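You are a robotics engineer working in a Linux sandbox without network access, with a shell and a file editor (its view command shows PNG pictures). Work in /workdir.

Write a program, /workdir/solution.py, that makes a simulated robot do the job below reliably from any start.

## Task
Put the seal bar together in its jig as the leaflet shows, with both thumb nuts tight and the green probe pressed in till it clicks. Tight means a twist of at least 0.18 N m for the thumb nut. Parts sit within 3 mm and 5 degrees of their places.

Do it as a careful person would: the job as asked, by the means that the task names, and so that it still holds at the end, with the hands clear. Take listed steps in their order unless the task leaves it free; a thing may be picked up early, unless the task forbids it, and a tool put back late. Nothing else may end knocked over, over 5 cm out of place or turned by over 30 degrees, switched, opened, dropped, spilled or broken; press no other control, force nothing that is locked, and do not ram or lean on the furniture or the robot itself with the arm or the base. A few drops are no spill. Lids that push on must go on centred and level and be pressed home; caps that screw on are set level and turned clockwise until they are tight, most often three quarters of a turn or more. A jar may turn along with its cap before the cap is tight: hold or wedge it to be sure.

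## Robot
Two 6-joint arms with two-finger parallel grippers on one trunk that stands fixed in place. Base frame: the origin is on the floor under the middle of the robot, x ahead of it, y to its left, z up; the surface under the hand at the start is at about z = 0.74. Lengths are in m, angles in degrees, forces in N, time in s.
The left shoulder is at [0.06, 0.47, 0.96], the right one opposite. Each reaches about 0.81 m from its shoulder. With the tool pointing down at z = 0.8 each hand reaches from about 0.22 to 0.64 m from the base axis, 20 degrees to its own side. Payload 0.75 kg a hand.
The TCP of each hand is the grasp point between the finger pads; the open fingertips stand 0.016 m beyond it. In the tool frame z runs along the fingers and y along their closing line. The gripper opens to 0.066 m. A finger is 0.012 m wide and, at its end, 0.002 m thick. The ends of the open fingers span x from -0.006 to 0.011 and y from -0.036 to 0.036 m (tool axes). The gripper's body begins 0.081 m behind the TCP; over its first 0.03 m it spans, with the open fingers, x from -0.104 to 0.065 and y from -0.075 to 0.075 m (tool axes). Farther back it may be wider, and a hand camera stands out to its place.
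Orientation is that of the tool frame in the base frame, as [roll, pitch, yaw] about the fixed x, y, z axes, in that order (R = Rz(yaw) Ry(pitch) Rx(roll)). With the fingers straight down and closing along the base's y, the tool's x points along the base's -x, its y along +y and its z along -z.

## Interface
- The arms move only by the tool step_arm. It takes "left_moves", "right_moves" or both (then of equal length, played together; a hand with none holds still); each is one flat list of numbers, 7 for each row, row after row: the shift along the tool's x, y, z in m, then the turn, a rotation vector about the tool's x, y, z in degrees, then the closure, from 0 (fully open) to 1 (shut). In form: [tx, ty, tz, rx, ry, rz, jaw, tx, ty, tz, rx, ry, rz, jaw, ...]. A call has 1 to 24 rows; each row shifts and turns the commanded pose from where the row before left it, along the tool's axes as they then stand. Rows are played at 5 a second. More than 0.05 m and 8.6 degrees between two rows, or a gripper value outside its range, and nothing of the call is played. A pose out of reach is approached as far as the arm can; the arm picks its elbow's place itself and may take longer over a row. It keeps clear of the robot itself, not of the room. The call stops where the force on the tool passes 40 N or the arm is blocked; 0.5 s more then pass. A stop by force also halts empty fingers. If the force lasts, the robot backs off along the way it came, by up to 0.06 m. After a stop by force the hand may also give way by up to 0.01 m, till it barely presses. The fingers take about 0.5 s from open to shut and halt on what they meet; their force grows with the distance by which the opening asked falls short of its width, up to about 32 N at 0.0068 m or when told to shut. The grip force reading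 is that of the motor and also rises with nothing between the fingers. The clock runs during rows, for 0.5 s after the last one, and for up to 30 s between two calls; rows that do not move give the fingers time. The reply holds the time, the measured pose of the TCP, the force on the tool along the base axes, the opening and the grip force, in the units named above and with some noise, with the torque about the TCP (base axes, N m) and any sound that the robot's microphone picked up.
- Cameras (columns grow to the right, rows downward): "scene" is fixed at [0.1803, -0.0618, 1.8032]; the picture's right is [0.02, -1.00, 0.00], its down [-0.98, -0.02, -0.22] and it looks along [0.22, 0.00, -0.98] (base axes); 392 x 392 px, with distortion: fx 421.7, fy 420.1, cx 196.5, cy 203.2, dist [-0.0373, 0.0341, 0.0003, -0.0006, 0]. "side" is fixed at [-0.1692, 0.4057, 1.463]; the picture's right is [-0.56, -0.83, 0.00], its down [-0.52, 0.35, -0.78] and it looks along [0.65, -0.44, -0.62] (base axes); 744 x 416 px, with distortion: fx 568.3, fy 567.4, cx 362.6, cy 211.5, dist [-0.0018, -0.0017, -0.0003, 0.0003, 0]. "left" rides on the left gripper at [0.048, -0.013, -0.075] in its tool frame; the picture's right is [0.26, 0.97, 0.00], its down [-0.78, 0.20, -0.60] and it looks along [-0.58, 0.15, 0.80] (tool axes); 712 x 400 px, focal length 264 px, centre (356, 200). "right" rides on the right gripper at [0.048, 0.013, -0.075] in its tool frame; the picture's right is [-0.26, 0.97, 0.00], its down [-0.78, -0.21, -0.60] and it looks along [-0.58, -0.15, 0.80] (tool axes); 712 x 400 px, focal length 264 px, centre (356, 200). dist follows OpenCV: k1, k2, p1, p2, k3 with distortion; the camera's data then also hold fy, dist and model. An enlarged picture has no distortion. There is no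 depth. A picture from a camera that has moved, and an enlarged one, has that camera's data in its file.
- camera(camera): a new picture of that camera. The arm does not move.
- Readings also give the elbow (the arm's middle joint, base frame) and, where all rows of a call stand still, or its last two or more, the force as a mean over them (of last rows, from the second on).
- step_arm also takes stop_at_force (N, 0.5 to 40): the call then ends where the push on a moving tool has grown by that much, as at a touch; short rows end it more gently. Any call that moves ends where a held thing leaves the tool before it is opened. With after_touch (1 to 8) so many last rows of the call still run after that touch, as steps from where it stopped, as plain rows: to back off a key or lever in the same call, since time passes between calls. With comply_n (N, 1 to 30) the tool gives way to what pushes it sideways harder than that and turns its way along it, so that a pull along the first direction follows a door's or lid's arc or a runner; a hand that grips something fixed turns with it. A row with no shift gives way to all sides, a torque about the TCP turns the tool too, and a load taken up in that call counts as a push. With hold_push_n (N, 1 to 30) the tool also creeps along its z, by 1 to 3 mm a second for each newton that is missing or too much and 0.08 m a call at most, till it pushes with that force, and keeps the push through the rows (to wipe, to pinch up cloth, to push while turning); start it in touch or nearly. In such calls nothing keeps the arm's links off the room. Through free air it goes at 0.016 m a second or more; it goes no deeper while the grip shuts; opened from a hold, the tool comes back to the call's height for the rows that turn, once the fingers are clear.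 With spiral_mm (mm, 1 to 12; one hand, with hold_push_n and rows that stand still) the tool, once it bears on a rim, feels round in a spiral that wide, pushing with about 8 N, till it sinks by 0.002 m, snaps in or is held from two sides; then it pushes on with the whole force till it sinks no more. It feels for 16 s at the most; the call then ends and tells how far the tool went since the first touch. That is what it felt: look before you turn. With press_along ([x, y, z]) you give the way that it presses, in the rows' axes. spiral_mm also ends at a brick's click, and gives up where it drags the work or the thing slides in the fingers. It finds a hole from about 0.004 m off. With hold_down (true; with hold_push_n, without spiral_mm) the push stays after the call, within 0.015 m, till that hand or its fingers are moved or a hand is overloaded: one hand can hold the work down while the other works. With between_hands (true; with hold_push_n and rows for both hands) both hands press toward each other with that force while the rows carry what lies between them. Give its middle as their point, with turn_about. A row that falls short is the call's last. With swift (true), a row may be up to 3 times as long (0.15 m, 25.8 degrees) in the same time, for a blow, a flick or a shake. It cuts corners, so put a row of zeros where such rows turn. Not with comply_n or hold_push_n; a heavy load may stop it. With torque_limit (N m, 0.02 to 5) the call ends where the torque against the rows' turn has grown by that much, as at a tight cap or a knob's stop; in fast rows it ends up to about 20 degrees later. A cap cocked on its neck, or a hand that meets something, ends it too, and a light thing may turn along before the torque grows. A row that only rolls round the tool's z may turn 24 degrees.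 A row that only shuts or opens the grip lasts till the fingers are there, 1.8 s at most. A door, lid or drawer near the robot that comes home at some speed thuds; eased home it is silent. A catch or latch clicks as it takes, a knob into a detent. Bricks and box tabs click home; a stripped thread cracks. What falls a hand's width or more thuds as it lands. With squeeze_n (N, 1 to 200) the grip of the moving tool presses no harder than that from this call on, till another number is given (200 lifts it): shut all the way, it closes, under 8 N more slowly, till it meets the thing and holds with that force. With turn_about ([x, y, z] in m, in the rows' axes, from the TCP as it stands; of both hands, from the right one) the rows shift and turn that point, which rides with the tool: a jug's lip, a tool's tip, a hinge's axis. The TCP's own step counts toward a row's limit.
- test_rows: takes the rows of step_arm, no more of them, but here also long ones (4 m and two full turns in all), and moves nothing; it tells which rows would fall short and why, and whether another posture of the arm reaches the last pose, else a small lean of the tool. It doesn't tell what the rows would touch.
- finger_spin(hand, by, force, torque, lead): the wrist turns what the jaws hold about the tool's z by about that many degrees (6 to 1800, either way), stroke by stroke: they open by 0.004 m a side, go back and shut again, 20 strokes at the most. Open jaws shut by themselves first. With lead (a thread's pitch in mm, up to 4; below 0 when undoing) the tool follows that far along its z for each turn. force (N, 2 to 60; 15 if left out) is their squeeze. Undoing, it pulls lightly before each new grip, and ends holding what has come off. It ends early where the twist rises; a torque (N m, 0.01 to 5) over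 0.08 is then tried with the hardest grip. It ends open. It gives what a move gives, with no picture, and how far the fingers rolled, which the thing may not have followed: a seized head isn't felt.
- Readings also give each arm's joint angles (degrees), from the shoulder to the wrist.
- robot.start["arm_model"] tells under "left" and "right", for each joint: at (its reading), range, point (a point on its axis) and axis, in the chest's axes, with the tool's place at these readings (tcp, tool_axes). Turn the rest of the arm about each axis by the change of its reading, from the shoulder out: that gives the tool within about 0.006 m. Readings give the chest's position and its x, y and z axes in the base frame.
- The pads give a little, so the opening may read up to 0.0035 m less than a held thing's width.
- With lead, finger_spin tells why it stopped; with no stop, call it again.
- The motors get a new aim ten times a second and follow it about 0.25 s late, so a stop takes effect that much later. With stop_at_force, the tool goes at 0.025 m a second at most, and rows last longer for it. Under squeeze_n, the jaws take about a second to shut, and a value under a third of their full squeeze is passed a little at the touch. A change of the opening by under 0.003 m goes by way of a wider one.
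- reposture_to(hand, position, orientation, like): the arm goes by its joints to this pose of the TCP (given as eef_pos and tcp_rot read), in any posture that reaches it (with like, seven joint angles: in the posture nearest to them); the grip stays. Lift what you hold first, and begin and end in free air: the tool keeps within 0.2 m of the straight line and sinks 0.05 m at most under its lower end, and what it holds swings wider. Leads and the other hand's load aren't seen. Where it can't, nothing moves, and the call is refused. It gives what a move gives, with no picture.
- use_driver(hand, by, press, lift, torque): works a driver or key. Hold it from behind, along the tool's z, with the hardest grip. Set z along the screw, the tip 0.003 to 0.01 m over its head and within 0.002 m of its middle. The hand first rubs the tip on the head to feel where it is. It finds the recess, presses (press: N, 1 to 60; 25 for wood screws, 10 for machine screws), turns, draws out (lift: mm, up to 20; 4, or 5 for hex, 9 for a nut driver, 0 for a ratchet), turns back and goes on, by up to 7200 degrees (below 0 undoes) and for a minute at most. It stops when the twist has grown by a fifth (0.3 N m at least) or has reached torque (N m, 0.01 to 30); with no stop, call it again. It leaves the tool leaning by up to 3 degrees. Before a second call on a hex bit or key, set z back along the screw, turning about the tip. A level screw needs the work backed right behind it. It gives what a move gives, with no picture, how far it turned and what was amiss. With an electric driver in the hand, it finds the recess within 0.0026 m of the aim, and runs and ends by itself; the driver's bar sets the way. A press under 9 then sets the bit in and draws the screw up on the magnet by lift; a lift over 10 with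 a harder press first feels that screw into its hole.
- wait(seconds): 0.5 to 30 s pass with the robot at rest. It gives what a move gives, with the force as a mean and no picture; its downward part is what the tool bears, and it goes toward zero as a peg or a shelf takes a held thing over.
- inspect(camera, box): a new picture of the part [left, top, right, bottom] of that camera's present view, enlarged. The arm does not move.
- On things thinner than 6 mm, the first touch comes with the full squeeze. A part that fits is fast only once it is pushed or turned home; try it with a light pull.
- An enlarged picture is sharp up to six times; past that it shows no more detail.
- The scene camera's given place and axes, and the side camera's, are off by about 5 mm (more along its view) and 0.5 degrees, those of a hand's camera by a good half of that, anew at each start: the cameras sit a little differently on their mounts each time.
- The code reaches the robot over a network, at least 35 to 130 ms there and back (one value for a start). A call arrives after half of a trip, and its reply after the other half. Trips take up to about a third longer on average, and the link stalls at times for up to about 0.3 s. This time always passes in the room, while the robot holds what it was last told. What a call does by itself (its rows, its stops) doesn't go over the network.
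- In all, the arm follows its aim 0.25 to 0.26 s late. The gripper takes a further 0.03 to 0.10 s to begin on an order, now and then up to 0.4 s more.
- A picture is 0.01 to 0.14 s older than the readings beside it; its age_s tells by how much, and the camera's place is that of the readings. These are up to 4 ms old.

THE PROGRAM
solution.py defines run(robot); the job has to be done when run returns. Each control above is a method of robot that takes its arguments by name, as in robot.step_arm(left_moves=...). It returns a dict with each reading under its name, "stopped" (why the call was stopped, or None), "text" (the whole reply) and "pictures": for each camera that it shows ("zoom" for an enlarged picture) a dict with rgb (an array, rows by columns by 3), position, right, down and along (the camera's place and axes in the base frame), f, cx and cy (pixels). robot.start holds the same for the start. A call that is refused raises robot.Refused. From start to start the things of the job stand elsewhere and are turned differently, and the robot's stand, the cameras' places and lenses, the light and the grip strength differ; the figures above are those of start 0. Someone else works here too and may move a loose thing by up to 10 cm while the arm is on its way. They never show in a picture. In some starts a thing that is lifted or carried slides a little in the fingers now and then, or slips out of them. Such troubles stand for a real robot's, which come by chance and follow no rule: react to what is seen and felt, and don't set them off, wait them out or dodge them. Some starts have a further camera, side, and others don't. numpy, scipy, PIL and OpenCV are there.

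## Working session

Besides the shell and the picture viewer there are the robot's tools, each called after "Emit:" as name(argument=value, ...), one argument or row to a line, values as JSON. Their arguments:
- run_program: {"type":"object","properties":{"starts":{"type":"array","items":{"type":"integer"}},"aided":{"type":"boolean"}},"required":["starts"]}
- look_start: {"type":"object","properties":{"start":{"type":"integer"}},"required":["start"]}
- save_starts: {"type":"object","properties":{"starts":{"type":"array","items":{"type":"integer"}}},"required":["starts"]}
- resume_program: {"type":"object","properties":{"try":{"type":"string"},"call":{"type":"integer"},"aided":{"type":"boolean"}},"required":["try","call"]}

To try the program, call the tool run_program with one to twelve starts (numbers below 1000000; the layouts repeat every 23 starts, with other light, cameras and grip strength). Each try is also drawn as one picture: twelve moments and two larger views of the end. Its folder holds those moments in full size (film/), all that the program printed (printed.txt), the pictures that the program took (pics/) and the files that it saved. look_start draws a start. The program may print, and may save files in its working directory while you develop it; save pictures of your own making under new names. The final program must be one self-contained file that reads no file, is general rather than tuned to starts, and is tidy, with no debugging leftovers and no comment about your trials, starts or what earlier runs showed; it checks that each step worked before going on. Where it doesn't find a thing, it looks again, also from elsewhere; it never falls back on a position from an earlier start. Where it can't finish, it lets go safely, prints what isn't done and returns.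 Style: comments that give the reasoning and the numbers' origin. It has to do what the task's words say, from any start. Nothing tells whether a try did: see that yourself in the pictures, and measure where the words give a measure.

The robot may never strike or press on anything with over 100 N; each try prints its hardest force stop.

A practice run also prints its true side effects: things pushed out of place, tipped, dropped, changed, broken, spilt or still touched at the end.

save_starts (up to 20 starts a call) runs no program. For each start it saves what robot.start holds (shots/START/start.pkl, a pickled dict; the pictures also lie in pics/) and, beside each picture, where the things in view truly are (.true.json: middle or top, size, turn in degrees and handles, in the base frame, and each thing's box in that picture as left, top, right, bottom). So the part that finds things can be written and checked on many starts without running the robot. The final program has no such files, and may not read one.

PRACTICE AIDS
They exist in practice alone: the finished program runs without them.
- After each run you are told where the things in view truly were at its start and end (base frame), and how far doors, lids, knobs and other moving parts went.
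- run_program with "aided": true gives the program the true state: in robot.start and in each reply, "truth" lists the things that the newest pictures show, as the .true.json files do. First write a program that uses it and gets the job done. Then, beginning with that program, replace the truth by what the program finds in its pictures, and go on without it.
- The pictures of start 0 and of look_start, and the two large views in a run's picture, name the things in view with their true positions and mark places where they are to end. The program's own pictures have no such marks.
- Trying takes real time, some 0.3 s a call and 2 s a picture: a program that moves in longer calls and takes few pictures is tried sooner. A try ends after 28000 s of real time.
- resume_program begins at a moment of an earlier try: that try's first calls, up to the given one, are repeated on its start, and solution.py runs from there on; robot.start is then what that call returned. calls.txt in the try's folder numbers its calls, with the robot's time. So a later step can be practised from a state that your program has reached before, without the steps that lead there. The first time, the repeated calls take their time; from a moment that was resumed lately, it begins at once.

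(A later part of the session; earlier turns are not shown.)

```bash
cd /workdir; cat src/h_job.py
```

```text
# ---------------------------------------------------------------- the job

RACK_SEAT = 20 * MM                             # height of a heater's axis in the rack
STROKE_OPENING = 0.04


class Part:
    """A part that is not on its seat yet.  It must rise so far to be clear of what it lies on."""

    def __init__(self, kind, pose, rise=25 * MM):
        self.kind, self.pose, self.rise = kind, pose, rise

    def solids(self):
        return self.kind.shape.solids_at(self.pose)


class Load:
    """A part in a hand; held is its pose in the tool's frame."""

    def __init__(self, arm, kind, held):
        self.arm, self.kind, self.held = arm, kind, held

    @property
    def pose(self):
        return self.arm.pose @ self.held

    def tool_for(self, pose, up=0):
        return shifted(pose, up * EZ) @ inv(self.held)


def ray_up(shot, T):
    """The step toward the camera that raises a thing by 1."""
    ray = shot.pose[:3, 3] - T[:3, 3]
    return ray / ray[2]


def standing_off(tool):
    """From here the hand's camera sees what the fingers would pinch at the tool pose."""
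    return shifted(tool, 25 * MM * EZ - 30 * MM * tool[:3, 2])


class Job:
    def __init__(self, robot):
        self.robot = robot
        self.arms = [Arm(robot, name) for name in ("left", "right")]
        self.eyes = Eyes(robot, {arm.name: arm for arm in self.arms})
        self.unplaced = [(kind, seat) for kind in (HEATER, CLAMP, PLATE, NUT, PROBE) for seat in kind.seats]
        self.stack = BAR                        # the bar with all that is on it
        self.standing = []                      # a nut or the probe that is on it but not yet home
        self.bar = self.rack = self.free = None
        self.loose = []
        self.load = None
        self.at_bar = None                      # where the part in work was last known over the bar
        self.stray = None                       # that part, if it lies on the bar but not on its seat
        # Till the bench has been seen, all on it is taken to be a hand's width high.
        self.bench = Relief(np.full(GRID.shape[:2], TABLE + 0.1, np.float32))

    # -- what lies where

    def solids(self, but=None):
        if self.bar is None:
            return []
        rack = [] if self.rack is None else RACK.solids_at(self.rack)
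        loose = [solid for part in self.loose if part is not but for solid in part.solids()]
        return self.stack.solids_at(self.bar) + self.standing + rack + loose

    def ground(self, but=None):
        return self.bench.plus(self.solids(but))

    def misfit(self, kind, target, pose):
        """How a part lies against its target, whichever way round: mm and degrees in the bar's axes."""
        target, pose = inv(self.bar) @ target, inv(self.bar) @ pose
        miss = min((offset(target @ turn, pose) for turn in kind.turns), key=lambda miss: norm(miss[3:]))
        return np.r_[miss[:3] / MM, deg(miss[3:]) * [1, kind is not HEATER, kind not in (NUT, PROBE)]]

    def other(self, arm):
        return self.arms[arm is self.arms[0]]

    def parked(self, arm):
        return norm(arm.pose[:3, 3] - (0.27, -0.47 * arm.side, 1.03)) < 0.04

    def park(self, *arms):
        """Take hands out of the scene camera's view of the parts, the higher one first."""
        for arm in sorted(arms, key=lambda arm: -arm.pose[2, 3]):
            if not self.parked(arm):
                ground = self.ground().plus(self.other(arm).solids() * (self.bar is not None))
                arm.travel(frame((0.27, -0.47 * arm.side, 1.03), leaning(0, 0)), ground, pace=35)

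    def find(self, kind, count, camera, shots):
        """Add parts of a kind that lie on the bench to the loose ones, till there are so many."""
        for guess in candidates(kind.shape, kind.rest, shots, kind.yaws, count + 7):
            found = [part for part in self.loose if part.kind is kind]
            if len(found) >= count:
                break
            if kind is HEATER and self.rack is not None and norm((guess - self.rack)[:2, 3]) < 0.06:
                guess = shifted(guess, (RACK_SEAT - kind.rest[2, 3]) * ray_up(shots[0], guess))
            if min(s.distance(np.r_[guess[:2, 3], TABLE + 5 * MM]) for s in BAR.solids_at(self.bar)) < 2 * MM:
                continue
            shot = self.eyes.close_up(camera, apply(guess, kind.shape.patches[:, :3]))
            # The plate often leans on a rest.
            sigma = spread((4, 4, 0.5), (7, 7, 3)) if kind is PLATE else spread((3, 3, 0.1), (0.1, 0.1, 3))
            fit = locate(kind.shape, shifted(guess, 4 * MM * ray_up(shot, guess) * (kind is PLATE)), [shot], sigma)
            new = all(norm((fit.pose - part.pose)[:3, 3]) > 12 * MM for part in found)
            if new and fit.share > (0.25 if kind is PROBE else 0.48):
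                self.loose.append(Part(kind, fit.pose))

    def survey(self):
        """Find the parts that are still to go on, and what else stands in the way."""
        self.park(*self.arms)
        shots = self.eyes.overview()
        self.rack = None
        for guess in candidates(RACK, frame(), shots, range(0, 180, 4), 1):
            self.rack = locate(RACK, guess, shots, spread((3, 3, 0.1), (0.1, 0.1, 3))).pose
        kinds = [kind for kind, _ in self.unplaced]
        self.loose = [self.stray] if self.stray else []
        for kind in dict.fromkeys(kinds):
            self.find(kind, kinds.count(kind), "scene", shots)
        self.bench, self.free = relief(shots, self.bar, self.solids())
        dprint('SURVEY', [(p.kind.name, ((p.pose - self.bar)[:3, 3] / MM).round().tolist()) for p in self.loose])

    def look_round(self, kind):
        """Seek a part with the hands' cameras, where the scene camera does not see it."""
        for arm, (ahead, aside) in product(self.arms, ((0.06, 0.05), (0, 0.28), (-0.14, 0.1))):
            point = self.bar[:3, 3] + (ahead, -aside * arm.side, 0)
            pose = arm.looking_at(point, heading(point - shoulder(arm.side)), 25, 0, 0.3)
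            if all(part.kind is not kind for part in self.loose) and arm.room(arm.joints_for(pose)) > 0:
                self.park(self.other(arm))
                arm.opening = WIDEST
                arm.travel(pose, self.ground())
                self.find(kind, 1, arm.name, [self.eyes.shot(arm.name)])

    def begin(self):
        """Find everything, and let each arm learn its errors by looking at the bar from several
        postures, the first ones well clear of everything."""
        self.park(*self.arms)
        if self.bar is None:
            self.bar = self.eyes.find_bar()
        self.survey()
        middle, ground = apply(self.bar, [0, -0.014, 0.03]), self.ground()
        for arm in self.arms:
            if not any(self.eyes.find_fingertips(arm) for _ in range(2)):
                dprint('NO FINGERTIPS')
                print("The", arm.name, "hand's camera is taken to sit as given.")
            azimuth = heading(middle - shoulder(arm.side))
            for aside, tilt, roll, distance in ((0, 30, 0, 0.3), (0, 30, 0, 0.24), (30, 45, 0, 0.22), (-25, 40, 60, 0.2),
                                                (30, 35, 140, 0.2), (30, 35, -140, 0.2), (-20, 30, -70, 0.2)):
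                pose = arm.looking_at(middle, azimuth + aside * arm.side, tilt, roll, distance)
                if arm.room(arm.joints_for(pose)) > 0:
                    arm.travel(pose, ground)
                    self.eyes.sight(arm, self.stack, self.bar)
            self.park(arm)
            if len(arm.sightings) < 2:
                raise Trouble("the " + arm.name + " hand's camera does not make out the bar")

    # -- picking up

    def plan(self, parts, seat, direct):
        """The part to take next and its move: if direct, to the seat where one grip gets it
        there; else to a better place on the bench."""
        plans = [(plan_move(self.arms, p.kind, p.pose, seat, self.ground(p)), p) for p in parts if direct]
        if not any(move for move, _ in plans):
            plans = [(plan_detour(self.arms, p.kind, p.pose, seat, self.ground(p), self.free), p) for p in parts]
        if not any(move for move, _ in plans):
            raise Trouble("no hand can take it" if parts else "it is not in view")
        return max((plan for plan in plans if plan[0]), key=lambda plan: plan[0].mark)

    def approach(self, parts, seat, direct):
        """Bring a hand over one of the parts, and measure that part with the hand's camera."""
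        for _ in range(4):
            move, part = self.plan(parts, seat, direct)
            arm, kind, expected = move.arm, part.kind, part.pose
            self.park(self.other(arm))
            arm.opening = move.opening
            arm.travel(standing_off(move.pick), self.ground())
            shot = self.eyes.close_up(arm.name, apply(expected, kind.skin), 15 * MM)
            tilt = 6 if kind is PLATE else 0.7
            fit = locate(kind.shape, expected, [shot], spread((4, 4, 3 if kind is PLATE else 1.5), (tilt, tilt, 3)),
                         solids=self.solids(part))
            if fit.share < 0.45:
                raise Trouble("it is no longer where it was")
            part.pose = fit.pose
            move.pick = fit.pose @ inv(expected) @ move.pick
            # The room round the fingers was judged for the expected pose.
            if (abs(offset(expected, fit.pose)) < spread((6, 6, 2.5), (2, 2, 5))).all():
                return move, part
        raise Trouble("it does not lie still")

    def pick(self, parts, seat, direct=True):
        """Pinch one of the parts and lift it.  Returns where it is to go."""
        move, part = self.approach(parts, seat, direct)
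        arm, kind = move.arm, part.kind
        dprint('MOVE', kind.name, arm.name, round(move.mark), 'direct' if move.target is seat else move.target[:3, 3], deg(arm.joints_for(move.pick)).round(), inv(part.pose) @ move.pick[:, 3])
        arm.settle(shifted(move.pick, 20 * MM * EZ), 1.5)
        arm.move(move.pick, 5, free=False)
        arm.settle(move.pick, 1.2)
        arm.relax()
        dprint('   at pick', show(move.pick, arm.pose), arm.upthrust)
        held = inv(arm.pose) @ part.pose
        arm.grip(0, 5)
        dprint('   gap', arm.gap, 'held', held[:3, 3] * 1e3)
        if not -4.5 * MM < arm.gap - kind.width < 2 * MM:
            raise Trouble("the fingers missed it")
        self.loose.remove(part)
        self.stray = None if part is self.stray else self.stray
        self.load = Load(arm, kind, shifted(held, -held[1, 3] * EY))
        arm.move(shifted(arm.pose, part.rise * EZ), 5)
        self.look_at_load()
        return move.target

    def look_at_load(self):
        """Measure the part in the fingers: it can slide between the pads and swivel on them."""
        arm, kind = self.load.arm, self.load.kind
        if arm.gap < kind.width - 4.5 * MM:
            raise Trouble("it slipped out")
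        shot = self.eyes.close_up(arm.name, apply(self.load.pose, kind.skin))
        shot.pose = inv(arm.pose) @ shot.pose
        fits = []
        for slide, swivel in ((2, 4), (5, 12)):
            if not fits or fits[0].share < 0.6:
                sigma = spread((slide, 0.7, slide), (1.5, swivel, 1.5))
                fits.append(locate(kind.shape, self.load.held, [shot], sigma, 10 * MM * EZ))
        self.load.held = max(fits, key=lambda fit: fit.found).pose

    # -- putting down

    def carry(self, target):
        """Bring the load over the target.  Returns the lowest pose to which the hand can take it."""
        load, ground = self.load, self.ground()
        marks, tools = rate_place(load.arm, load.kind, inv(load.held)[None], target, ground)
        dprint('   place mark', marks, 'raised', (tools[0] @ load.held - target)[2, 3] * 1e3)
        if not np.isfinite(marks[0]):
            raise Trouble("it cannot be set down as it is held")
        goal = tools[0] @ load.held
        up = target[2, 3] + load.kind.above + 12 * MM - goal[2, 3]
        load.arm.travel(load.tool_for(goal, up), ground, apply(load.held, load.kind.skin), pace=15)
        self.look_at_load()
        return goal

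    def let_go(self, arm):
        """Open the fingers a little and draw them away, first straight up."""
        self.load = None
        arm.relax()
        arm.grip(min(WIDEST, arm.gap + 8 * MM), 4)
        there = arm.pose
        for pose in shifted(there, 25 * MM * EZ), standing_off(there):
            if arm.room(arm.line(pose)).min() > -3:
                arm.move(pose, 6)

    def put_down(self, spot):
        """Lay the load on the bench."""
        goal, load = self.carry(spot), self.load
        load.arm.settle(load.tool_for(goal, 10 * MM), 2)
        load.arm.sink(load.tool_for(goal, -5 * MM), 4)
        self.let_go(load.arm)

    def make_room(self):
        """Move those parts now that the growing stack would put out of the hands' reach."""
        for _ in range(len(self.unplaced)):
            self.survey()
            stack, doomed = [], []
            for kind, seat in self.unplaced:
                doomed += [(part, self.bar @ seat) for part in self.loose if part.kind is kind
                           and not can_take(self.arms, kind, part.pose, self.ground(part).plus(stack))
                           and can_take(self.arms, kind, part.pose, self.ground(part))]
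                stack += kind.shape.solids_at(self.bar @ seat)
            if not doomed:
                return
            self.put_down(self.pick([doomed[0][0]], doomed[0][1], direct=False))

    # -- fitting a part to the bar

    def watch(self, watcher, kind, pose):
        """Bring a free hand to where it sees a part at the bar."""
        ground = self.ground().plus(self.other(watcher).solids() + kind.shape.solids_at(pose))
        watcher.opening = WIDEST
        watcher.travel(self.eyes.lookout(watcher, kind.shape, pose, self.stack, self.bar, ground), ground)
        watcher.relax()

    def measure(self, kind, pose, doubt):
        """Measure a part at the bar, to be expected within so many mm and degrees, with the
        scene camera and those of the hands that are out."""
        points, load = apply(pose, kind.skin), kind.shape.solids_at(pose)
        shots = []
        for arm in self.arms:
            if not self.parked(arm):
                far = norm(arm.pose[:3, 3] - pose[:3, 3]) > 0.09
                detail = points if far and kind in (NUT, PROBE) else None
                shots += self.eyes.sight(arm, self.stack, self.bar, load, detail)[-1:]
        if not shots:
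            raise Trouble("the hands' cameras do not make out the bar")
        shots.append(self.eyes.close_up("scene", points))
        fits = []
        for wider in (1, 3):
            if not fits or fits[0].share < 0.5:
                sigma = wider * spread(doubt, doubt)
                fits.append(locate(kind.shape, pose, shots, sigma, solids=self.stack.solids_at(self.bar)))
        return max(fits, key=lambda fit: fit.found)

    def measure_load(self):
        """Measure the load against the bar.  Returns by how much it is not where it was thought."""
        load = self.load
        load.arm.relax()
        fit, thought = self.measure(load.kind, load.pose, 1.5), load.pose
        if fit.share < 0.35:
            raise Trouble("the cameras do not make it out in the hand")
        load.held, self.at_bar = inv(load.arm.pose) @ fit.pose, fit.pose
        return norm((fit.pose - thought)[:3, 3])

    def lower(self, goal, left, enough):
        """Lower the load till it is within enough of its goal.  Where it catches on an edge it is
        lifted a little and tried again, each time half a millimetre to another side."""
        arm = self.load.arm
        for aside in [0 * EX, 0 * EX, *ring(EZ, 5)[[0, 2, 4, 1, 3]]]:
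            aim = shifted(self.load.tool_for(goal), 0.6 * MM * aside)
            arm.settle(shifted(aim, (left + 2.5 * MM) * EZ), 0.5)
            left = arm.sink(aim, 3)
            if left < enough:
                return True
            dprint('   CAUGHT', left * 1e3)
        return False

    def insert(self, target):
        """Set the load on its seat, and let go once the cameras show it there."""
        load = self.load
        arm, kind = load.arm, load.kind
        for _ in range(3):
            goal = self.carry(target)
            self.at_bar = load.pose
            clear = target[2, 3] + kind.above - goal[2, 3]
            self.watch(self.other(arm), kind, load.pose)
            for up in (9, 4, 4, 4):
                arm.settle(load.tool_for(goal, clear + up * MM), 1)
                moved = self.measure_load()
                dprint('   over', self.misfit(kind, target, load.pose).round(1))
                if up == 4 and moved < 1.5 * MM:
                    break
            checkpoint(self, kind.name + '_over')
            goal = shifted(goal, max(0, kind.proud - MM) * EZ)
            lowest = (goal - target)[2, 3]
            enough = 3 * MM if kind is HEATER else max(kind.proud, kind.fall) + 2.5 * MM - lowest
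            if self.lower(goal, target[2, 3] + kind.above - goal[2, 3], enough):
                # Studs and holes guide the others.  A heater falls free, and has 1 mm of play lengthwise.
                for _ in range(4 if kind is HEATER else 1):
                    self.measure_load()
                    miss = self.misfit(kind, target, load.pose)
                    dprint('   before release', miss.round(1))
                    bounds = (1.5, 0.6, 12, 2, 2, 1.2) if kind is HEATER else (3, 3, (lowest + enough) / MM + 2, 6, 6, 3)
                    if (abs(miss) < bounds).all():
                        return self.let_go(arm)
                    if kind is HEATER:
                        arm.settle(load.tool_for(goal, (load.pose - goal)[2, 3] + MM), 0.5)
            arm.move(shifted(arm.pose, (target[2, 3] + kind.above + 12 * MM - load.pose[2, 3]) * EZ), 5)
            self.park(self.other(arm))
            self.look_at_load()
        raise Trouble("it does not go on")

    def touch(self, point, solids):
        """Set shut fingertips on a point on top of the solids."""
        ground = self.ground().plus(solids)
        arm, tool = plan_press(self.arms, point, ground)
        self.park(self.other(arm))
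        arm.opening = 0
        arm.travel(shifted(tool, 25 * MM * EZ), ground)
        self.eyes.sight(arm, self.stack, self.bar, solids)
        arm.settle(shifted(tool, 5 * MM * EZ), 1)
        arm.sink(shifted(tool, -4 * MM * EZ), 2)
        return arm, tool

    def look_at_seat(self, kind, pose):
        """Measure a part that no hand holds."""
        out = [arm for arm in self.arms if not self.parked(arm)]
        if len(out) < 2:
            self.watch(self.other(out[0]) if out else self.arms[int(pose[1, 3] < 0)], kind, pose)
        return self.measure(kind, pose, 2)

    def check(self, kind, target):
        """See that a part has come to rest on its seat."""
        target = shifted(target, kind.proud * EZ)
        for _ in range(5):
            fit = self.look_at_seat(kind, target)
            miss = self.misfit(kind, target, fit.pose)
            dprint('SEATED', kind.name, miss.round(1), round(fit.share, 2))
            near = fit.share > 0.42 and (abs(miss) < (2.5, 5 if kind is HEATER else 2.5, 14 if kind is PROBE else 3, 4, 4, 3)).all()
            if not near:
                break
            # A heater that is 1 mm off lengthwise has an end 3 mm high; a fingertip draws it in.
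            if kind is not HEATER or miss[2] + 90 * abs(rad(miss[3])) < 2.2:
                return fit.pose
            arm, tool = self.touch(apply(fit.pose, [0, 0.014, 0]) + 6.25 * MM * EZ, kind.shape.solids_at(fit.pose))
            arm.move(shifted(arm.pose, -(miss[1] + 2 * np.sign(miss[1])) * MM * self.bar[:3, 1] - 5 * MM * EZ), 1, free=False)
            arm.move(shifted(arm.pose, 30 * MM * EZ), 5)
        if not near:
            fit = max(fit, self.measure(kind, self.at_bar, 3), key=lambda fit: fit.found)
        self.at_bar = None
        if fit.share > 0.5:
            self.stray = Part(kind, fit.pose, max(25 * MM, target[2, 3] + kind.above + 5 * MM - fit.pose[2, 3]))
        raise Trouble("it is not on its seat")

    def place(self):
        """Put the next part on the bar."""
        kind, seat = self.unplaced[0]
        target = self.bar @ seat
        for _ in range(4 if self.at_bar is None else 0):
            self.survey()
            self.look_round(kind)
            parts = [self.stray] if self.stray else [part for part in self.loose if part.kind is kind]
            destination = self.pick(parts, target)
            if destination is target:
                self.insert(target)
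                break
            self.put_down(destination)
        if self.at_bar is None:
            raise Trouble("no grip gets it to the bar")
        self.check(kind, target)
        self.at_bar = None
        del self.unplaced[0]
        if kind.proud:
            self.standing = kind.shape.solids_at(shifted(target, kind.proud * EZ))
        else:
            self.stack = self.stack.plus(kind.shape, seat)

    # -- turning and pressing home

    def feel_twist(self, arm, path):
        """Turn the nut slowly, 4 degrees at a time, and return the greatest twist that it bore.
        The same steps with open fingers show the joints' own friction.  The fingers open while
        still wound up, for a hand that springs back would undo the nut."""
        readings = []
        for opening in (STROKE_OPENING, 0):
            arm.retrace(path)
            arm.follow(path[1:2], 25)
            arm.grip(opening, 4)
            readings.append([])
            for k, q in enumerate(path[2:12]):
                arm.follow([q], 25, free=False)
                readings[-1].append(arm.twist - (readings[0][k] if opening == 0 else 0))
                if opening == 0 and readings[1][-1] > 0.36:
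                    break
        dprint('   twist', np.round(readings[0], 2), np.round(readings[1], 2))
        arm.grip(STROKE_OPENING, 4)
        return max(readings[1])

    def tighten(self, seat):
        """Run a nut down its six turns of 1 mm, stroke by stroke, till it bears 0.27 N m:
        the 0.18 asked for and twice the readings' scatter."""
        target = self.bar @ seat
        ground = self.ground()
        arm, tools = plan_stroke(self.arms, target, ground)
        dprint('STROKE', arm.name, len(tools) * 4, deg(arm.joints_for(tools[[0, -1]])).round().tolist())
        self.park(self.other(arm))
        arm.opening = STROKE_OPENING
        for tool in tools[-1], tools[0]:
            arm.travel(shifted(tool, 30 * MM * EZ), ground)
            self.eyes.sight(arm, self.stack, self.bar, self.standing)
        arm.move(tools[0], 5)
        path, turns = arm.joints_for(tools), 0
        while True:
            arm.grip(0)
            if not -4.5 * MM < arm.gap - NUT.width < 2 * MM:
                raise Trouble("the fingers missed the nut")
            stopped = arm.follow(path[1:], 25, free=False, torque_limit=0.3)
            turns += 4 * arm.index_on(path) / 360
            dprint('   stroke', round(turns, 2), arm.twist, arm.gap, show(tools[-1], arm.pose), bool(stopped))
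            arm.grip(STROKE_OPENING)
            if (stopped or turns > 6.5) and self.feel_twist(arm, path) > 0.27:
                break
            if turns > 9:
                raise Trouble("the nut does not get tight")
            turns += 0.1 * bool(stopped)
            arm.retrace(path)
        self.let_go(arm)
        self.confirm(NUT, seat)

    def press(self, seat):
        """Press the probe home from above: in the pinch it would swivel and jam.  It snaps at about 10 N."""
        target = self.bar @ seat
        fit = self.look_at_seat(PROBE, shifted(target, PROBE.proud / 2 * EZ))
        pose = shifted(target, (fit.pose - target)[2, 3] * EZ)
        arm, tool = self.touch(apply(pose, [0, 0.014, 0]), PROBE.shape.solids_at(pose))
        while arm.upthrust < (16 if "snap" in arm.heard else 32) and arm.pose[2, 3] > tool[2, 3] - 25 * MM:
            if arm.push(tool, 1.5) or deg(abs(arm.aim - arm.q).max()) > 9:
                break
            dprint('   push', show(tool, arm.pose), arm.upthrust)
        arm.move(shifted(tool, 25 * MM * EZ), 5)
        self.confirm(PROBE, seat)

    def confirm(self, kind, seat):
        fit = self.look_at_seat(kind, self.bar @ seat)
        miss = self.misfit(kind, self.bar @ seat, fit.pose)
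        dprint('HOME', kind.name, miss.round(1), round(fit.share, 2))
        if fit.share < 0.42 or (abs(miss) > (2.5, 2.5, 2, 4, 4, 4)).any():
            raise Trouble("it is not all the way down")
        self.stack, self.standing = self.stack.plus(kind.shape, seat), []

    # -- the whole

    def withdraw(self):
        """Lay down what a hand holds, and take both hands away."""
        load = self.load
        if load and load.arm.gap > load.kind.width - 4.5 * MM:
            if self.at_bar is not None:
                top = (self.bar @ self.unplaced[0][1])[2, 3] + load.kind.above + 12 * MM
                load.arm.move(shifted(load.arm.pose, max(0, top - load.pose[2, 3]) * EZ), 5)
                self.at_bar = None
            self.park(self.other(load.arm))
            ground = self.ground()
            for spot in spots(load.kind, self.free, self.bar):
                if np.isfinite(rate_place(load.arm, load.kind, inv(load.held)[None], spot, ground)[0][0]):
                    self.put_down(spot)
                    break
            else:
                raise Trouble("there is no place to lay it down")
        self.load = None
        for arm in self.arms:
            if arm.pose[2, 3] < TABLE + 0.14:
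                self.let_go(arm)
        self.park(*self.arms)

    def attempt(self, name, step, tries=6):
        for tried in range(tries):
            try:
                if tried:
                    self.withdraw()
                step()
                return True
            except (Trouble, self.robot.Refused) as trouble:
                print(f"While {name}: {trouble}")
                checkpoint(self, 'trouble')
        return False

    def work(self, first=0):
        steps = [("finding the parts", self.begin), ("making room", self.make_room)]
        for kind in (HEATER, CLAMP, PLATE, NUT, PROBE):
            for seat in kind.seats:
                steps.append(("fitting a " + kind.name, self.place))
                if kind is NUT:
                    steps.append(("tightening a nut", partial(self.tighten, seat)))
        steps.append(("pressing the probe in", partial(self.press, PROBE.seats[0])))
        for done, (name, step) in enumerate(steps):
            if done < first: continue  # dprint
            self.done = done; checkpoint(self, 'step%d' % done)
            if not self.attempt(name, step):
                print("Not done:", ", ".join(name for name, _ in steps[done:]))
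                break
        else:
            print("The seal bar is put together.")
        self.attempt("taking the hands away", self.withdraw)


def run(robot):
    Job(robot).work()
```

```bash
cd /workdir; cat src/a_geo.py src/c_shapes.py src/d_arm.py
```

```text
from functools import cached_property, partial
from itertools import product

import numpy as np
import cv2
from scipy.spatial import ConvexHull
from scipy.spatial.transform import Rotation

MM = 1e-3
TABLE = 0.74                                    # height of the bench top
EX, EY, EZ = np.eye(3)
rad, deg, norm, inv, span = np.radians, np.degrees, np.linalg.norm, np.linalg.inv, np.linspace


# ---------------------------------------------------------------- geometry

def unit(v):
    v = np.asarray(v, float)
    return v / norm(v, axis=-1, keepdims=True)


def rot(axis, angle):
    """Rotation matrix about a unit axis; the angle in degrees."""
    x, y, z = axis
    k = np.array([[0, -z, y], [z, 0, -x], [-y, x, 0]])
    return np.eye(3) + np.sin(rad(angle)) * k + (1 - np.cos(rad(angle))) * k @ k


def frame(p=(0, 0, 0), R=np.eye(3)):
    """A pose as a 4 x 4 matrix, or a stack of them."""
    T = np.zeros(np.broadcast_shapes(np.shape(p)[:-1], np.shape(R)[:-2]) + (4, 4))
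    T[..., :3, :3], T[..., :3, 3], T[..., 3, 3] = R, p, 1
    return T


def apply(T, points):
    return np.asarray(points, float) @ T[:3, :3].T + T[:3, 3]


def shifted(T, d):
    return frame(T[..., :3, 3] + d, T[..., :3, :3])


def twist(x, pivot):
    """The motion that turns by the rotation vector x[3:] about pivot, then shifts by x[:3]."""
    R = Rotation.from_rotvec(x[3:]).as_matrix()
    return frame(pivot - R @ pivot + x[:3], R)


def offset(A, B):
    """Shift and rotation vector, in base axes, that lead from pose A to pose B."""
    return np.r_[B[:3, 3] - A[:3, 3], Rotation.from_matrix(B[:3, :3] @ A[:3, :3].T).as_rotvec()]


def between(A, B, t):
    return twist(offset(A, B) * t, A[:3, 3]) @ A


def heading(v):
    return deg(np.arctan2(v[1], v[0]))


def wrap(angle, period=360):
    return (angle + period / 2) % period - period / 2


class Solid:
    """A convex body, given by its corners and kept as half-spaces."""

    def __init__(self, corners, planes=None):
        self.corners = np.asarray(corners, float)
        if planes is None:
            planes = np.unique(ConvexHull(self.corners).equations.round(7), axis=0)
        self.planes = planes

    def at(self, T):
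        return Solid(apply(T, self.corners), self.planes @ inv(T))

    def distance(self, points):
        """Distance of points from the body, negative inside; too small beside an edge."""
        return (points @ self.planes[:, :3].T + self.planes[:, 3]).max(-1)

    def hides(self, eye, points, margin=-0.2 * MM):
        """Which points the body, grown by margin, hides from the eye."""
        start = self.planes[:, :3] @ eye + self.planes[:, 3] - margin
        rate = (points - eye) @ self.planes[:, :3].T
        t = -start / np.where(abs(rate) < 1e-12, 1e-12, rate)
        enter = np.where(rate < 0, t, 0).max(1)
        leave = np.where(rate >= 0, t, 1).min(1)
        return np.maximum(enter, 0) < np.minimum(leave, 1)


def box(x, y, z):
    """A box between the given limits, in mm."""
    return Solid(np.array([[a, b, c] for a in x for b in y for c in z]) * MM)


def skin(solids, step):
    """Points about step mm apart on the surfaces of solids."""
    points = []
    for solid in solids:
        for a, b, c in solid.corners[ConvexHull(solid.corners).simplices]:
            n = int(max(norm(b - a), norm(c - a), norm(c - b)) / (0.7 * step * MM)) + 1
            i, j = np.triu_indices(n + 1)
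            points.append(a + np.outer(n - j, b - a) / n + np.outer(i, c - a) / n)
    points = np.vstack([s.corners for s in solids] + points)
    _, first = np.unique(np.rint(points / (0.7 * step * MM)), axis=0, return_index=True)
    return np.vstack([s.corners for s in solids] + [points[first]])


def ring(axis, n):
    """n unit vectors round an axis."""
    u = unit(np.cross(axis, EX if abs(axis[0]) < 0.9 else EY))
    a = (np.arange(n) + 0.5) * 2 * np.pi / n
    return np.outer(np.cos(a), u) + np.outer(np.sin(a), np.cross(axis, u))


# ---------------------------------------------------------------- the things
# Sizes in mm, measured in enlarged pictures.

BAR_TOP, CLAMP_TOP, PLATE_TOP, STUD_TOP, STUD_Y, GROOVE_X = 28, 44, 54, 67, 52, 16


def make_bar():
    """The bar in its jig.  Origin: on the bench under the middle hole; the black block is at -y."""
    s, top = Shape(), BAR_TOP
    s.block((-27, 27), (-85, 85), (8, top), BRASS)
    s.block((-29, 29), (-113, -85), (8, top), DARK)
    # The grooves interrupt the rim at which the brass meets the block.
    across_groove = (abs(s.edges[:, 1] + 85 * MM) < 1e-6) & (abs(abs(s.edges[:, 0]) - GROOVE_X * MM) < 9.5 * MM)
    s.edges = s.edges[~across_groove]
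    s.circle((0, 0, top), EZ, 2.9, BRASS, hole=True)
    for side in (-1, 1):
        x = side * GROOVE_X
        for wall in (-1, 1):
            s.line((x + wall * 6.5, -85, top), (x + wall * 6.5, 77, top), wall * EX, EZ, BRASS, 6)
            s.line((x + wall * 9.05, -106, top), (x + wall * 9.05, -86, top), wall * EX, EZ, ANY)
        s.line((x - 6, 77.2, top), (x + 6, 77.2, top), EY, EZ, BRASS, 2)
        s.line((x - 8, -106.8, top), (x + 8, -106.8, top), -EY, EZ, ANY, 2)
        s.tube((0, side * STUD_Y, top), (0, side * STUD_Y, PLATE_TOP), 2.95, ANY, (False, False))
        s.tube((0, side * STUD_Y, PLATE_TOP), (0, side * STUD_Y, STUD_TOP - 1), 2.5, ANY, (False, False))
        s.solids += [box((side * 28, side * 38), (y - 11, y + 11), (8, 18)) for y in (-62, 62)]
    s.block((-42, 42), (-128.2, 100.1), (0, 6.9), LIGHT, "z")
    s.solids += [box((-20, 20), (-124, 96), (8, 18)), box((-12, 12), (-152, 124), (0, 5))]
    s.patch(span(-24, 24, 5), span(-82, 82, 20), top, BRASS)
    s.patch(span(-26, 26, 6), span(-110, -88, 4), top, DARK)
    s.patch((-39, 39), span(-124, 96, 20), 8, LIGHT)
    s.patch(span(-38, 38, 8), (-126, 98), 8, LIGHT)
    s.patch((-48, 48), span(-124, 96, 20), 0, BLUE)
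    s.patch((-38, -28, -18, 18, 28, 38), (-134, 106), 0, BLUE)
    return s


def make_heater():
    """Along y, about its middle; the ceramic end is at -y."""
    s = Shape()
    s.tube((0, -71, 0), (0, 90, 0), 6.25, ANY, (False, True))
    s.tube((0, -90, 0), (0, -71.3, 0), 8.5, LIGHT)
    s.patch((-4, 0, 4), span(-64, 86, 12), 3, ANY)
    s.patch((-6, 0, 6), span(-86, -72, 4), 5, LIGHT)
    s.patch((-13, 13), span(-90, -74, 5), 0, BLUE)
    s.patch((-11, 11), span(80, 92, 5), 0, BLUE)
    s.patch(span(-9, 9, 5), (-99, 99), 0, BLUE)
    return s


def make_slab(thickness, colour):
    """The clamp or the plate: along y, about the middle of its underside."""
    s = Shape()
    s.block((-27, 27), (-80, 80), (0.7, thickness), BROWN if colour == BROWN else ANY)
    for y in (-STUD_Y, 0, STUD_Y):
        s.circle((0, y, thickness), EZ, 3.55, colour, hole=True)
    s.patch((-23, -10, 10, 23), span(-76, 76, 12), thickness, colour)
    s.patch((-35, 35), span(-76, 76, 12), thickness / 2, BLUE)
    s.patch(span(-22, 22, 8), (-76, 76), thickness, colour)
    s.patch(span(-24, 24, 8), (-88, 88), thickness / 2, BLUE)
    return s


def make_nut():
    """Upright, about the middle of its underside."""
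    s = Shape()
    s.tube((0, 0, 6.4), (0, 0, 19), 13.8, ANY)
    s.tube((0, 0, 0), (0, 0, 6.4), 7.4, ANY, (True, False))
    s.circle((0, 0, 19), EZ, 3.45, ANY, hole=True)
    for x, y, _ in ring(EZ, 12):
        s.patch(11 * x, 11 * y, 19, ANY)
        s.patch(6 * x, 6 * y, 19, ANY)
        s.patch(21 * x, 21 * y, 12, BLUE)
    return s


def make_probe():
    """Along y, about the middle of its handle; the tip is at -y."""
    s = Shape()
    s.tube((0, -13, 0), (0, 11, 0), 9, GREEN, (True, False))
    s.tube((0, 11, 0), (0, 14, 0), 6.5, GREEN, (False, True))
    s.tube((0, -19, 0), (0, -13, 0), 8, ANY, (True, False))
    s.tube((0, -50, 0), (0, -19, 0), 2.5, ANY, (False, False))
    s.tube((0, -52, 0), (0, -50, 0), 1.3, ANY, (True, False))
    s.patch((-6, 0, 6), span(-11, 11, 6), 5, GREEN)
    s.patch((-3, 3), -17, 5, ANY)
    s.patch(0, span(-49, -23, 10), 2, ANY)
    s.patch((-14, 14), span(-14, 14, 4), 0, BLUE)
    s.patch((-7, 7), span(-48, -28, 3), 0, BLUE)
    s.patch((-6, 0, 6), 20, 0, BLUE)
    return s


def make_rack():
    """The heaters' rack, about the middle of its foot."""
    s = Shape()
    s.block((-50.4, 50.4), (-73, 73), (0, 3), LIGHT, "z")
    s.solids += [box((-45, 45), (y - 5.5, y + 5.5), (3, 23)) for y in (-55, 55)]
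    s.patch((-46, -10, 0, 10, 46), span(-66, 66, 8), 3, ANY)
    s.patch((-58, 58), span(-66, 66, 10), 0, BLUE)
    s.patch((-46, -9, 0, 9, 46), (-81, 81), 0, BLUE)
    return s


def fingertips(gap):
    """The edges of the last 20 mm of the fingers, which the hand's camera sees against the bench."""
    s = Shape()
    for side in (-1, 1):
        y = side * (gap / MM / 2 - 0.43)
        s.line((-4.9, y, 16), (4.9, y, 16), -EZ, -side * EY, DARK, 0.7)
        s.line((-4.9, y, 16), (-11.65, y + side * 1.8, -4), EX, -side * EY, DARK, 1)
        s.line((4.9, y + side * 2.05, 16), (8.85, y + side * 10.9, -4), -side * EY, EX, DARK, 1)
    return s


def fingers(gap):
    """The two fingers as wedges, in the tool's frame."""
    blade = [(-5, 16, 2), (5, 16, 2), (-12, -4, 8), (-22, -56, 27), (17, -38, 26), (-18, -80, 27), (15, -80, 27)]
    knuckle = [(17, -38, 25), (26, -50, 27), (27, -60, 27), (15, -66, 27), (0, -50, 27)]
    return [Solid([np.array([x, side * (gap / MM / 2 + y), z]) * MM for x, z, thick in part for y in (0, thick)])
            for side in (-1, 1) for part in (blade, knuckle)]


# The rest of the hand: rail, motor, the camera in use and the spare one opposite; and the arm.
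GRIPPER = [box((-24, 20), (-76, 76), (-108, -80)), box((-34, 26), (-30, 30), (-215, -100)),
           box((46, 63), (-24, 24), (-96, -78)),
           Solid([np.array([x, y, z]) * MM for y in (-25, 25) for x, z in
                  ((-107, -95), (-116, -118), (-70, -138), (-30, -140), (-30, -115), (-62, -110))])]
LOWER_ARM, UPPER_ARM = box((-40, 40), (-48, 48), (-330, 20)), box((-100, 40), (-55, 55), (-330, 45))
BAR, RACK = make_bar(), make_rack()
DECK = box((0, 184), (-600, 600), (700, 841))   # the robot's own, in the base frame


# ---------------------------------------------------------------- the arms
# Link lengths follow from robot.start["arm_model"].  The joints are waist, shoulder, elbow,
# forearm roll, wrist pitch and tool roll, in radians about z, y, y, z, y, z.

ELBOW, FOREARM, HAND = np.array([0.0595, 0, 0.3]), 0.3, 0.1998
UPPER, STRAIGHT = norm(ELBOW), np.arctan2(ELBOW[0], ELBOW[2])
# Inside the joints' ranges, and clear of the straight elbow and the straight wrist.
LOWEST = rad([-120, -60, deg(STRAIGHT) + 9, -110, 16, -171])
HIGHEST = rad([120, 68.5, 160, 110, 120, 171])
# Half the play that friction leaves between a joint and its aim.
SLACK = rad([0.27, 0.58, 0.33, 0.13, 0.15, 0.15])
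STIFFNESS = np.array([60, 265, 227, 80, 70, 10])  # N m per radian of lag behind the aim
WIDEST = 0.066


class Trouble(Exception):
    """A step did not work out; the job looks again and tries anew."""


def spin(axis, angles):
    return Rotation.from_rotvec(np.multiply.outer(angles, axis)).as_matrix()


def links(q, side):
    """Frames at the elbow, the wrist and the TCP, for one set of joints or a stack."""
    q0, q1, q2, q3, q4, q5 = np.asarray(q).T
    upper = spin(EZ, q0) @ spin(EY, q1)
    fore = upper @ spin(EY, q2) @ spin(EZ, q3)
    tool = fore @ spin(EY, q4) @ spin(EZ, q5)
    elbow = shoulder(side) + upper @ ELBOW
    wrist = elbow + FOREARM * fore[..., 2]
    return frame(elbow, upper), frame(wrist, fore), frame(wrist + HAND * tool[..., 2], tool)


def shoulder(side):
    return np.array([0.06, -0.47 * side, 0.96])


def solve_joints(T, side):
    """The joints, elbow up, for a pose of the TCP or a stack; out of reach the elbow is straight."""
    x, y, z = (T[..., :3, 3] - HAND * T[..., :3, 2] - shoulder(side)).T
    bend = np.arccos(np.clip((x * x + y * y + z * z - UPPER ** 2 - FOREARM ** 2) / (2 * UPPER * FOREARM), -1, 1))
    waist = np.arctan2(y, x)
    lift = np.arctan2(np.hypot(x, y), z) - np.arctan2(FOREARM * np.sin(bend), UPPER + FOREARM * np.cos(bend))
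    W = np.swapaxes(spin(EZ, waist) @ spin(EY, lift + bend), -1, -2) @ T[..., :3, :3]
    return np.stack([waist, lift - STRAIGHT, bend + STRAIGHT, np.arctan2(W[..., 1, 2], W[..., 0, 2]),
                     np.arccos(np.clip(W[..., 2, 2], -1, 1)), np.arctan2(W[..., 2, 1], -W[..., 2, 0])], -1)


def leaning(azimuth, tilt, roll=0):
    """The tool tilted from straight down toward an azimuth; at roll 0 its camera is underneath."""
    return rot(EZ, azimuth) @ rot(EY, 180 - tilt) @ rot(EZ, roll)


def jacobian(function, x):
    """How the pose function(x) moves with each number in x."""
    here = function(x)
    return np.array([offset(here, function(x + d)) for d in 1e-5 * np.eye(len(x))]).T / 1e-5


class Arm:
    """One arm.  Its poses are true ones, of the point between the fingertips' middles: the
    readings are corrected by what the hand's camera has seen of the bar."""

    # What may be off, as seen from the hand's camera: the joints' zeros, the hand on the
    # wrist, and the shoulder's place against the scene camera's idea of the bar.
    DOUBT = np.r_[rad([1.5, 1.3, 1.3, 4, 2.5, 2.5]), spread(2, 0.3), np.array([7, 7, 3]) * MM]

    def __init__(self, robot, name):
        self.robot, self.name = robot, name
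        self.side = 1 if name == "right" else -1
        self.errors, self.doubt, self.sightings = np.zeros(15), np.diag(self.DOUBT ** 2), []
        self.read(robot.start)
        self.aim, self.opening = self.q, self.gap
        self.sag, self.slack = np.zeros(6), SLACK
        self.heard = ""
        self.given_mount = inv(self.reading) @ camera_pose(robot.start["pictures"][name])
        self.mount = shifted(self.given_mount, -5 * MM * EX)

    # -- where the hand is

    def read(self, reply):
        self.reply = reply
        turned = Rotation.from_euler("xyz", reply[self.name + "_tcp_rot"], degrees=True)
        self.reading = frame(reply[self.name + "_eef_pos"], turned.as_matrix())
        self.gap = reply[self.name + "_finger_gap"]
        # Friction blurs these two by 6 N and 0.2 N m; the sideways forces it drowns.
        self.upthrust, self.twist = reply[self.name + "_contact_force"][2], reply[self.name + "_moment"][2]
        # The joints are given to 0.1 degree only, a millimetre at the hand; the pose refines them.
        q = rad(np.delete(reply[self.name + "_joint angles"], 2)) * [self.side, 1, 1, self.side, 1, self.side]
        J = jacobian(lambda x: links(x, self.side)[2], q)
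        noise = np.diag(spread(0.05, 0.03) ** 2) / rad(0.03) ** 2
        self.q = q + J.T @ np.linalg.solve(J @ J.T + noise, offset(links(q, self.side)[2], self.reading))

    def pose_at(self, q, errors=None):
        e = self.errors if errors is None else errors
        return shifted(links(q + e[:6], self.side)[2] @ twist(e[6:12], np.zeros(3)), e[12:])

    def joints_for(self, T):
        e = self.errors
        return solve_joints(shifted(T, -e[12:]) @ inv(twist(e[6:12], np.zeros(3))), self.side) - e[:6]

    def room(self, q):
        """How far joints are from their limits, in degrees; below 0 they are beyond."""
        q_true = q + self.errors[:6] * [0, 0, 1, 0, 0, 0]
        return deg(np.minimum(np.minimum(q, q_true) - LOWEST, HIGHEST - q).min(-1))

    @property
    def pose(self):
        return self.pose_at(self.q)

    def pose_doubt(self):
        """Standard deviations of the hand's pose."""
        J = jacobian(lambda e: self.pose_at(self.q, e), self.errors)
        return np.hypot(np.sqrt(np.diag(J @ self.doubt @ J.T)), spread(1, 0.25))

    def learn(self, true_pose, cov):
        """Take in a sighting of where the hand truly is, and fit the errors to all so far."""
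        cov = cov + np.diag(spread(0.8, 0.2) ** 2)
        self.sightings.append((self.q, true_pose, np.linalg.inv(cov)))
        for _ in range(3):
            information, pull = np.diag(self.DOUBT ** -2), -self.errors / self.DOUBT ** 2
            for q, seen, weight in self.sightings:
                J = jacobian(lambda e: self.pose_at(q, e), self.errors)
                information += J.T @ weight @ J
                pull += J.T @ weight @ offset(self.pose_at(q), seen)
            self.doubt = np.linalg.inv(information)
            self.errors = self.errors + self.doubt @ pull

    def camera_at(self, given):
        """The true pose of the hand's camera, from the one given with its picture."""
        return self.pose @ inv(self.reading) @ given @ inv(self.given_mount) @ self.mount

    def solids(self, whole=True):
        """The whole arm, or just the fingers."""
        elbow, wrist, _ = (shifted(T, self.errors[12:]) for T in links(self.q + self.errors[:6], self.side))
        rest = [UPPER_ARM.at(elbow), LOWER_ARM.at(wrist)] + [s.at(self.pose) for s in GRIPPER]
        return [s.at(self.pose) for s in fingers(self.gap)] + (rest if whole else [])

    def looking_at(self, point, azimuth, tilt, roll, distance):
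        """The pose from which the camera sees a point just beyond the open fingertips."""
        R = leaning(azimuth, tilt, roll)
        return frame(point - R @ (unit([-0.25, -0.09 * self.side, 1]) * distance + self.mount[:3, 3]), R)

    # -- moving

    def divided(self, path, shift, turn):
        """The joint path, with its steps halved till none is longer than so many mm and degrees."""
        path = np.array(path)
        while True:
            poses = links(path, self.side)[2]
            steps = inv(poses[:-1]) @ poses[1:]
            turns = np.maximum(Rotation.from_matrix(steps[:, :3, :3]).magnitude(), abs(np.diff(path, axis=0)).max(1))
            long = np.flatnonzero((norm(steps[:, :3, 3], axis=1) > shift * MM) | (deg(turns) > turn))
            if len(long) == 0:
                return path
            path = np.insert(path, long + 1, (path[long] + path[long + 1]) / 2, 0)

    def play(self, aims, **options):
        """Send joint aims as rows.  Returns why the robot stopped, if it did."""
        aims = self.divided([self.aim, *aims], 45, 8)[1:]
        for first in range(0, len(aims), 24):
            poses = links(np.vstack([self.aim, aims[first:first + 24]]), self.side)[2]
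            steps = inv(poses[:-1]) @ poses[1:]
            rows = np.c_[steps[:, :3, 3], Rotation.from_matrix(steps[:, :3, :3]).as_rotvec(degrees=True),
                         [np.clip(1 - self.opening / WIDEST, 0, 1)] * len(steps)]
            self.read(self.robot.step_arm(**{self.name + "_moves": rows.ravel().tolist()}, **options))
            self.heard += "".join(line for line in self.reply["text"].splitlines() if line.startswith("heard"))
            if self.reply["stopped"]:
                self.aim = self.q
                return self.reply["stopped"]
            self.aim = aims[first:first + 24][-1]
        return None

    def lead(self, q, way):
        """Aim minus joint at which each joint begins to move the given way (1 or -1; 0 gives the
        middle of its slack).  The shoulder sags and rubs more the farther the wrist is out."""
        out = UPPER * np.sin(q[..., 1] + STRAIGHT) + FOREARM * np.sin(q[..., 1] + q[..., 2]) - 0.42
        lead = self.sag + way * self.slack
        lead[..., 1] += rad(1.9 * way[..., 1] - 3.8) * out
        return lead

    def follow(self, path, pace=20, free=True, **options):
        """Go through joint positions at pace mm a row.  What a free move falls short by corrects
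        the leads; but joints also stick and slip by chance, so only a part of it is believed."""
        qs = self.divided([self.q, *path], pace, min(7.5, 0.4 * pace + 2))
        way = np.diff(qs, axis=0)
        way = np.sign(way) * (abs(way) > rad(0.03))
        aims = qs[1:] + self.lead(qs[1:], way)
        stopped = self.play(np.vstack([aims, aims[-1]]), **options)
        if free and not stopped:
            short, way = qs[-1] - self.q, way[-1]
            stuck = (self.q - qs[0]) * way < rad(0.05) * abs(way)
            far = abs(qs[-1] - qs[0]).max() > rad(5)
            this_way, other_way = (0.8, 0.8) if far else (np.where(stuck, 1, 0.55), np.where(stuck, 0.2, 0.25))
            slack = np.clip(self.slack + way * (this_way - other_way) * short / 2, 0.5 * SLACK, 2 * SLACK)
            self.sag, self.slack = self.sag + this_way * short - way * (slack - self.slack), slack
        return stopped

    def index_on(self, path):
        return norm(path - self.q, axis=1).argmin()

    def retrace(self, path):
        """Go back to the beginning of a path that the arm is on."""
        self.follow(path[self.index_on(path)::-1], 25)

    def line(self, goal, start=None):
        """Joint positions along the straight line to a pose."""
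        start = self.pose if start is None else start
        step = offset(start, goal)
        n = int(max(norm(step[:3]) / (10 * MM), deg(norm(step[3:])) / 5)) + 1
        return self.joints_for(np.array([between(start, goal, t) for t in span(0, 1, n + 1)[1:]]))

    def move(self, goal, pace=10, **options):
        path = self.line(goal)
        if self.room(path).min() < -3.5:
            raise Trouble("a move is out of reach")
        stopped = self.follow(path, pace, **options)
        if stopped:
            raise Trouble(stopped)

    def settle(self, goal, within):
        """Creep up to a pose till the hand is within so many mm of it sideways, counting a
        turn as it shows 50 mm from the TCP.  The height matters less.  It gives up on meeting something."""
        for _ in range(10):
            if norm(offset(self.pose, goal) * [1, 1, 0.4, 0.03, 0.03, 0.05]) < within * MM:
                break
            leads = self.sag, self.slack
            self.move(goal)
            if self.upthrust > 10:
                self.sag, self.slack = leads
                self.relax()
                break

    def sink(self, tool, step):
        """Go down toward the tool pose till it is reached or the hand stalls.  Returns what is left."""
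        stalls, left, leads = 0, self.pose[2, 3] - tool[2, 3], (self.sag, self.slack)
        while stalls < 3 and left > 0.7 * MM and self.upthrust < 8:
            goal = shifted(tool, max(left - step * MM, 0) * EZ)
            if self.room(self.joints_for(goal)) < -0.7:
                break
            self.move(goal, 3)
            before, left = left, self.pose[2, 3] - tool[2, 3]
            stalls = stalls + 1 if before - left < 0.6 * MM else 0
            # What the hand falls short by against a thing says nothing about its joints.
            leads = leads if stalls else (self.sag, self.slack)
            dprint('      sink', show(tool, self.pose), self.upthrust)
        self.sag, self.slack = leads
        return left

    def push(self, line, force):
        """Push straight down with so many newtons more.  Aiming lower would also push sideways,
        where the arm is stiffer; so each joint gets its share, and drift off the line is undone."""
        J = jacobian(self.pose_at, self.q)
        drift = offset(self.pose, line) * [1, 1, 0, 1, 1, 1]
        return self.play(np.array([self.aim - force * J[2] / STIFFNESS + 0.7 * np.linalg.solve(J, drift)] * 2))

    def grip(self, opening, rows=3, **options):
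        """Work the fingers with the arm at rest."""
        self.opening = opening
        return self.play(np.array([self.aim] * rows), **options)

    def relax(self):
        """Put the aims in the middle of the slack, where the joints neither push nor creep."""
        self.play(np.array([self.q + self.lead(self.q, np.zeros(6))]))

    def travel(self, goal, ground, load=None, pace=25):
        """Go to a pose by the joints, lifted at both ends as far as it takes to clear the ground."""
        points = np.vstack([skin(fingers(self.opening) + GRIPPER, 12)] + ([] if load is None else [load]))
        ends = np.array([self.pose, goal])
        if self.room(self.joints_for(goal)) < -2:
            raise Trouble("a pose is out of reach")
        inward = unit((shoulder(self.side) - ends[:, :3, 3]) * [1, 1, 0])
        least = min(12 * MM, ground.clearance(ends, points, 10).min() - MM)
        for back, up in ((0, 0), (0, 30), (5, 60), (15, 100), (60, 60), (40, 150), (120, 150)):
            lifted = self.joints_for(shifted(ends, (back * inward + up * EZ) * MM))
            way = np.vstack([self.q, np.clip(lifted, LOWEST, HIGHEST), self.joints_for(goal)])
            dense = np.vstack([span(a, b, 3 + int(deg(abs(b - a).max()) / 1.5)) for a, b in zip(way, way[1:])])
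            if ground.clearance(self.pose_at(dense), points, 10).min() > least:
                stopped = self.follow(way[1:] if up else way[-1:], pace)
                if stopped:
                    raise Trouble(stopped)
                return
        raise Trouble("no clear way for the " + self.name + " hand")
```

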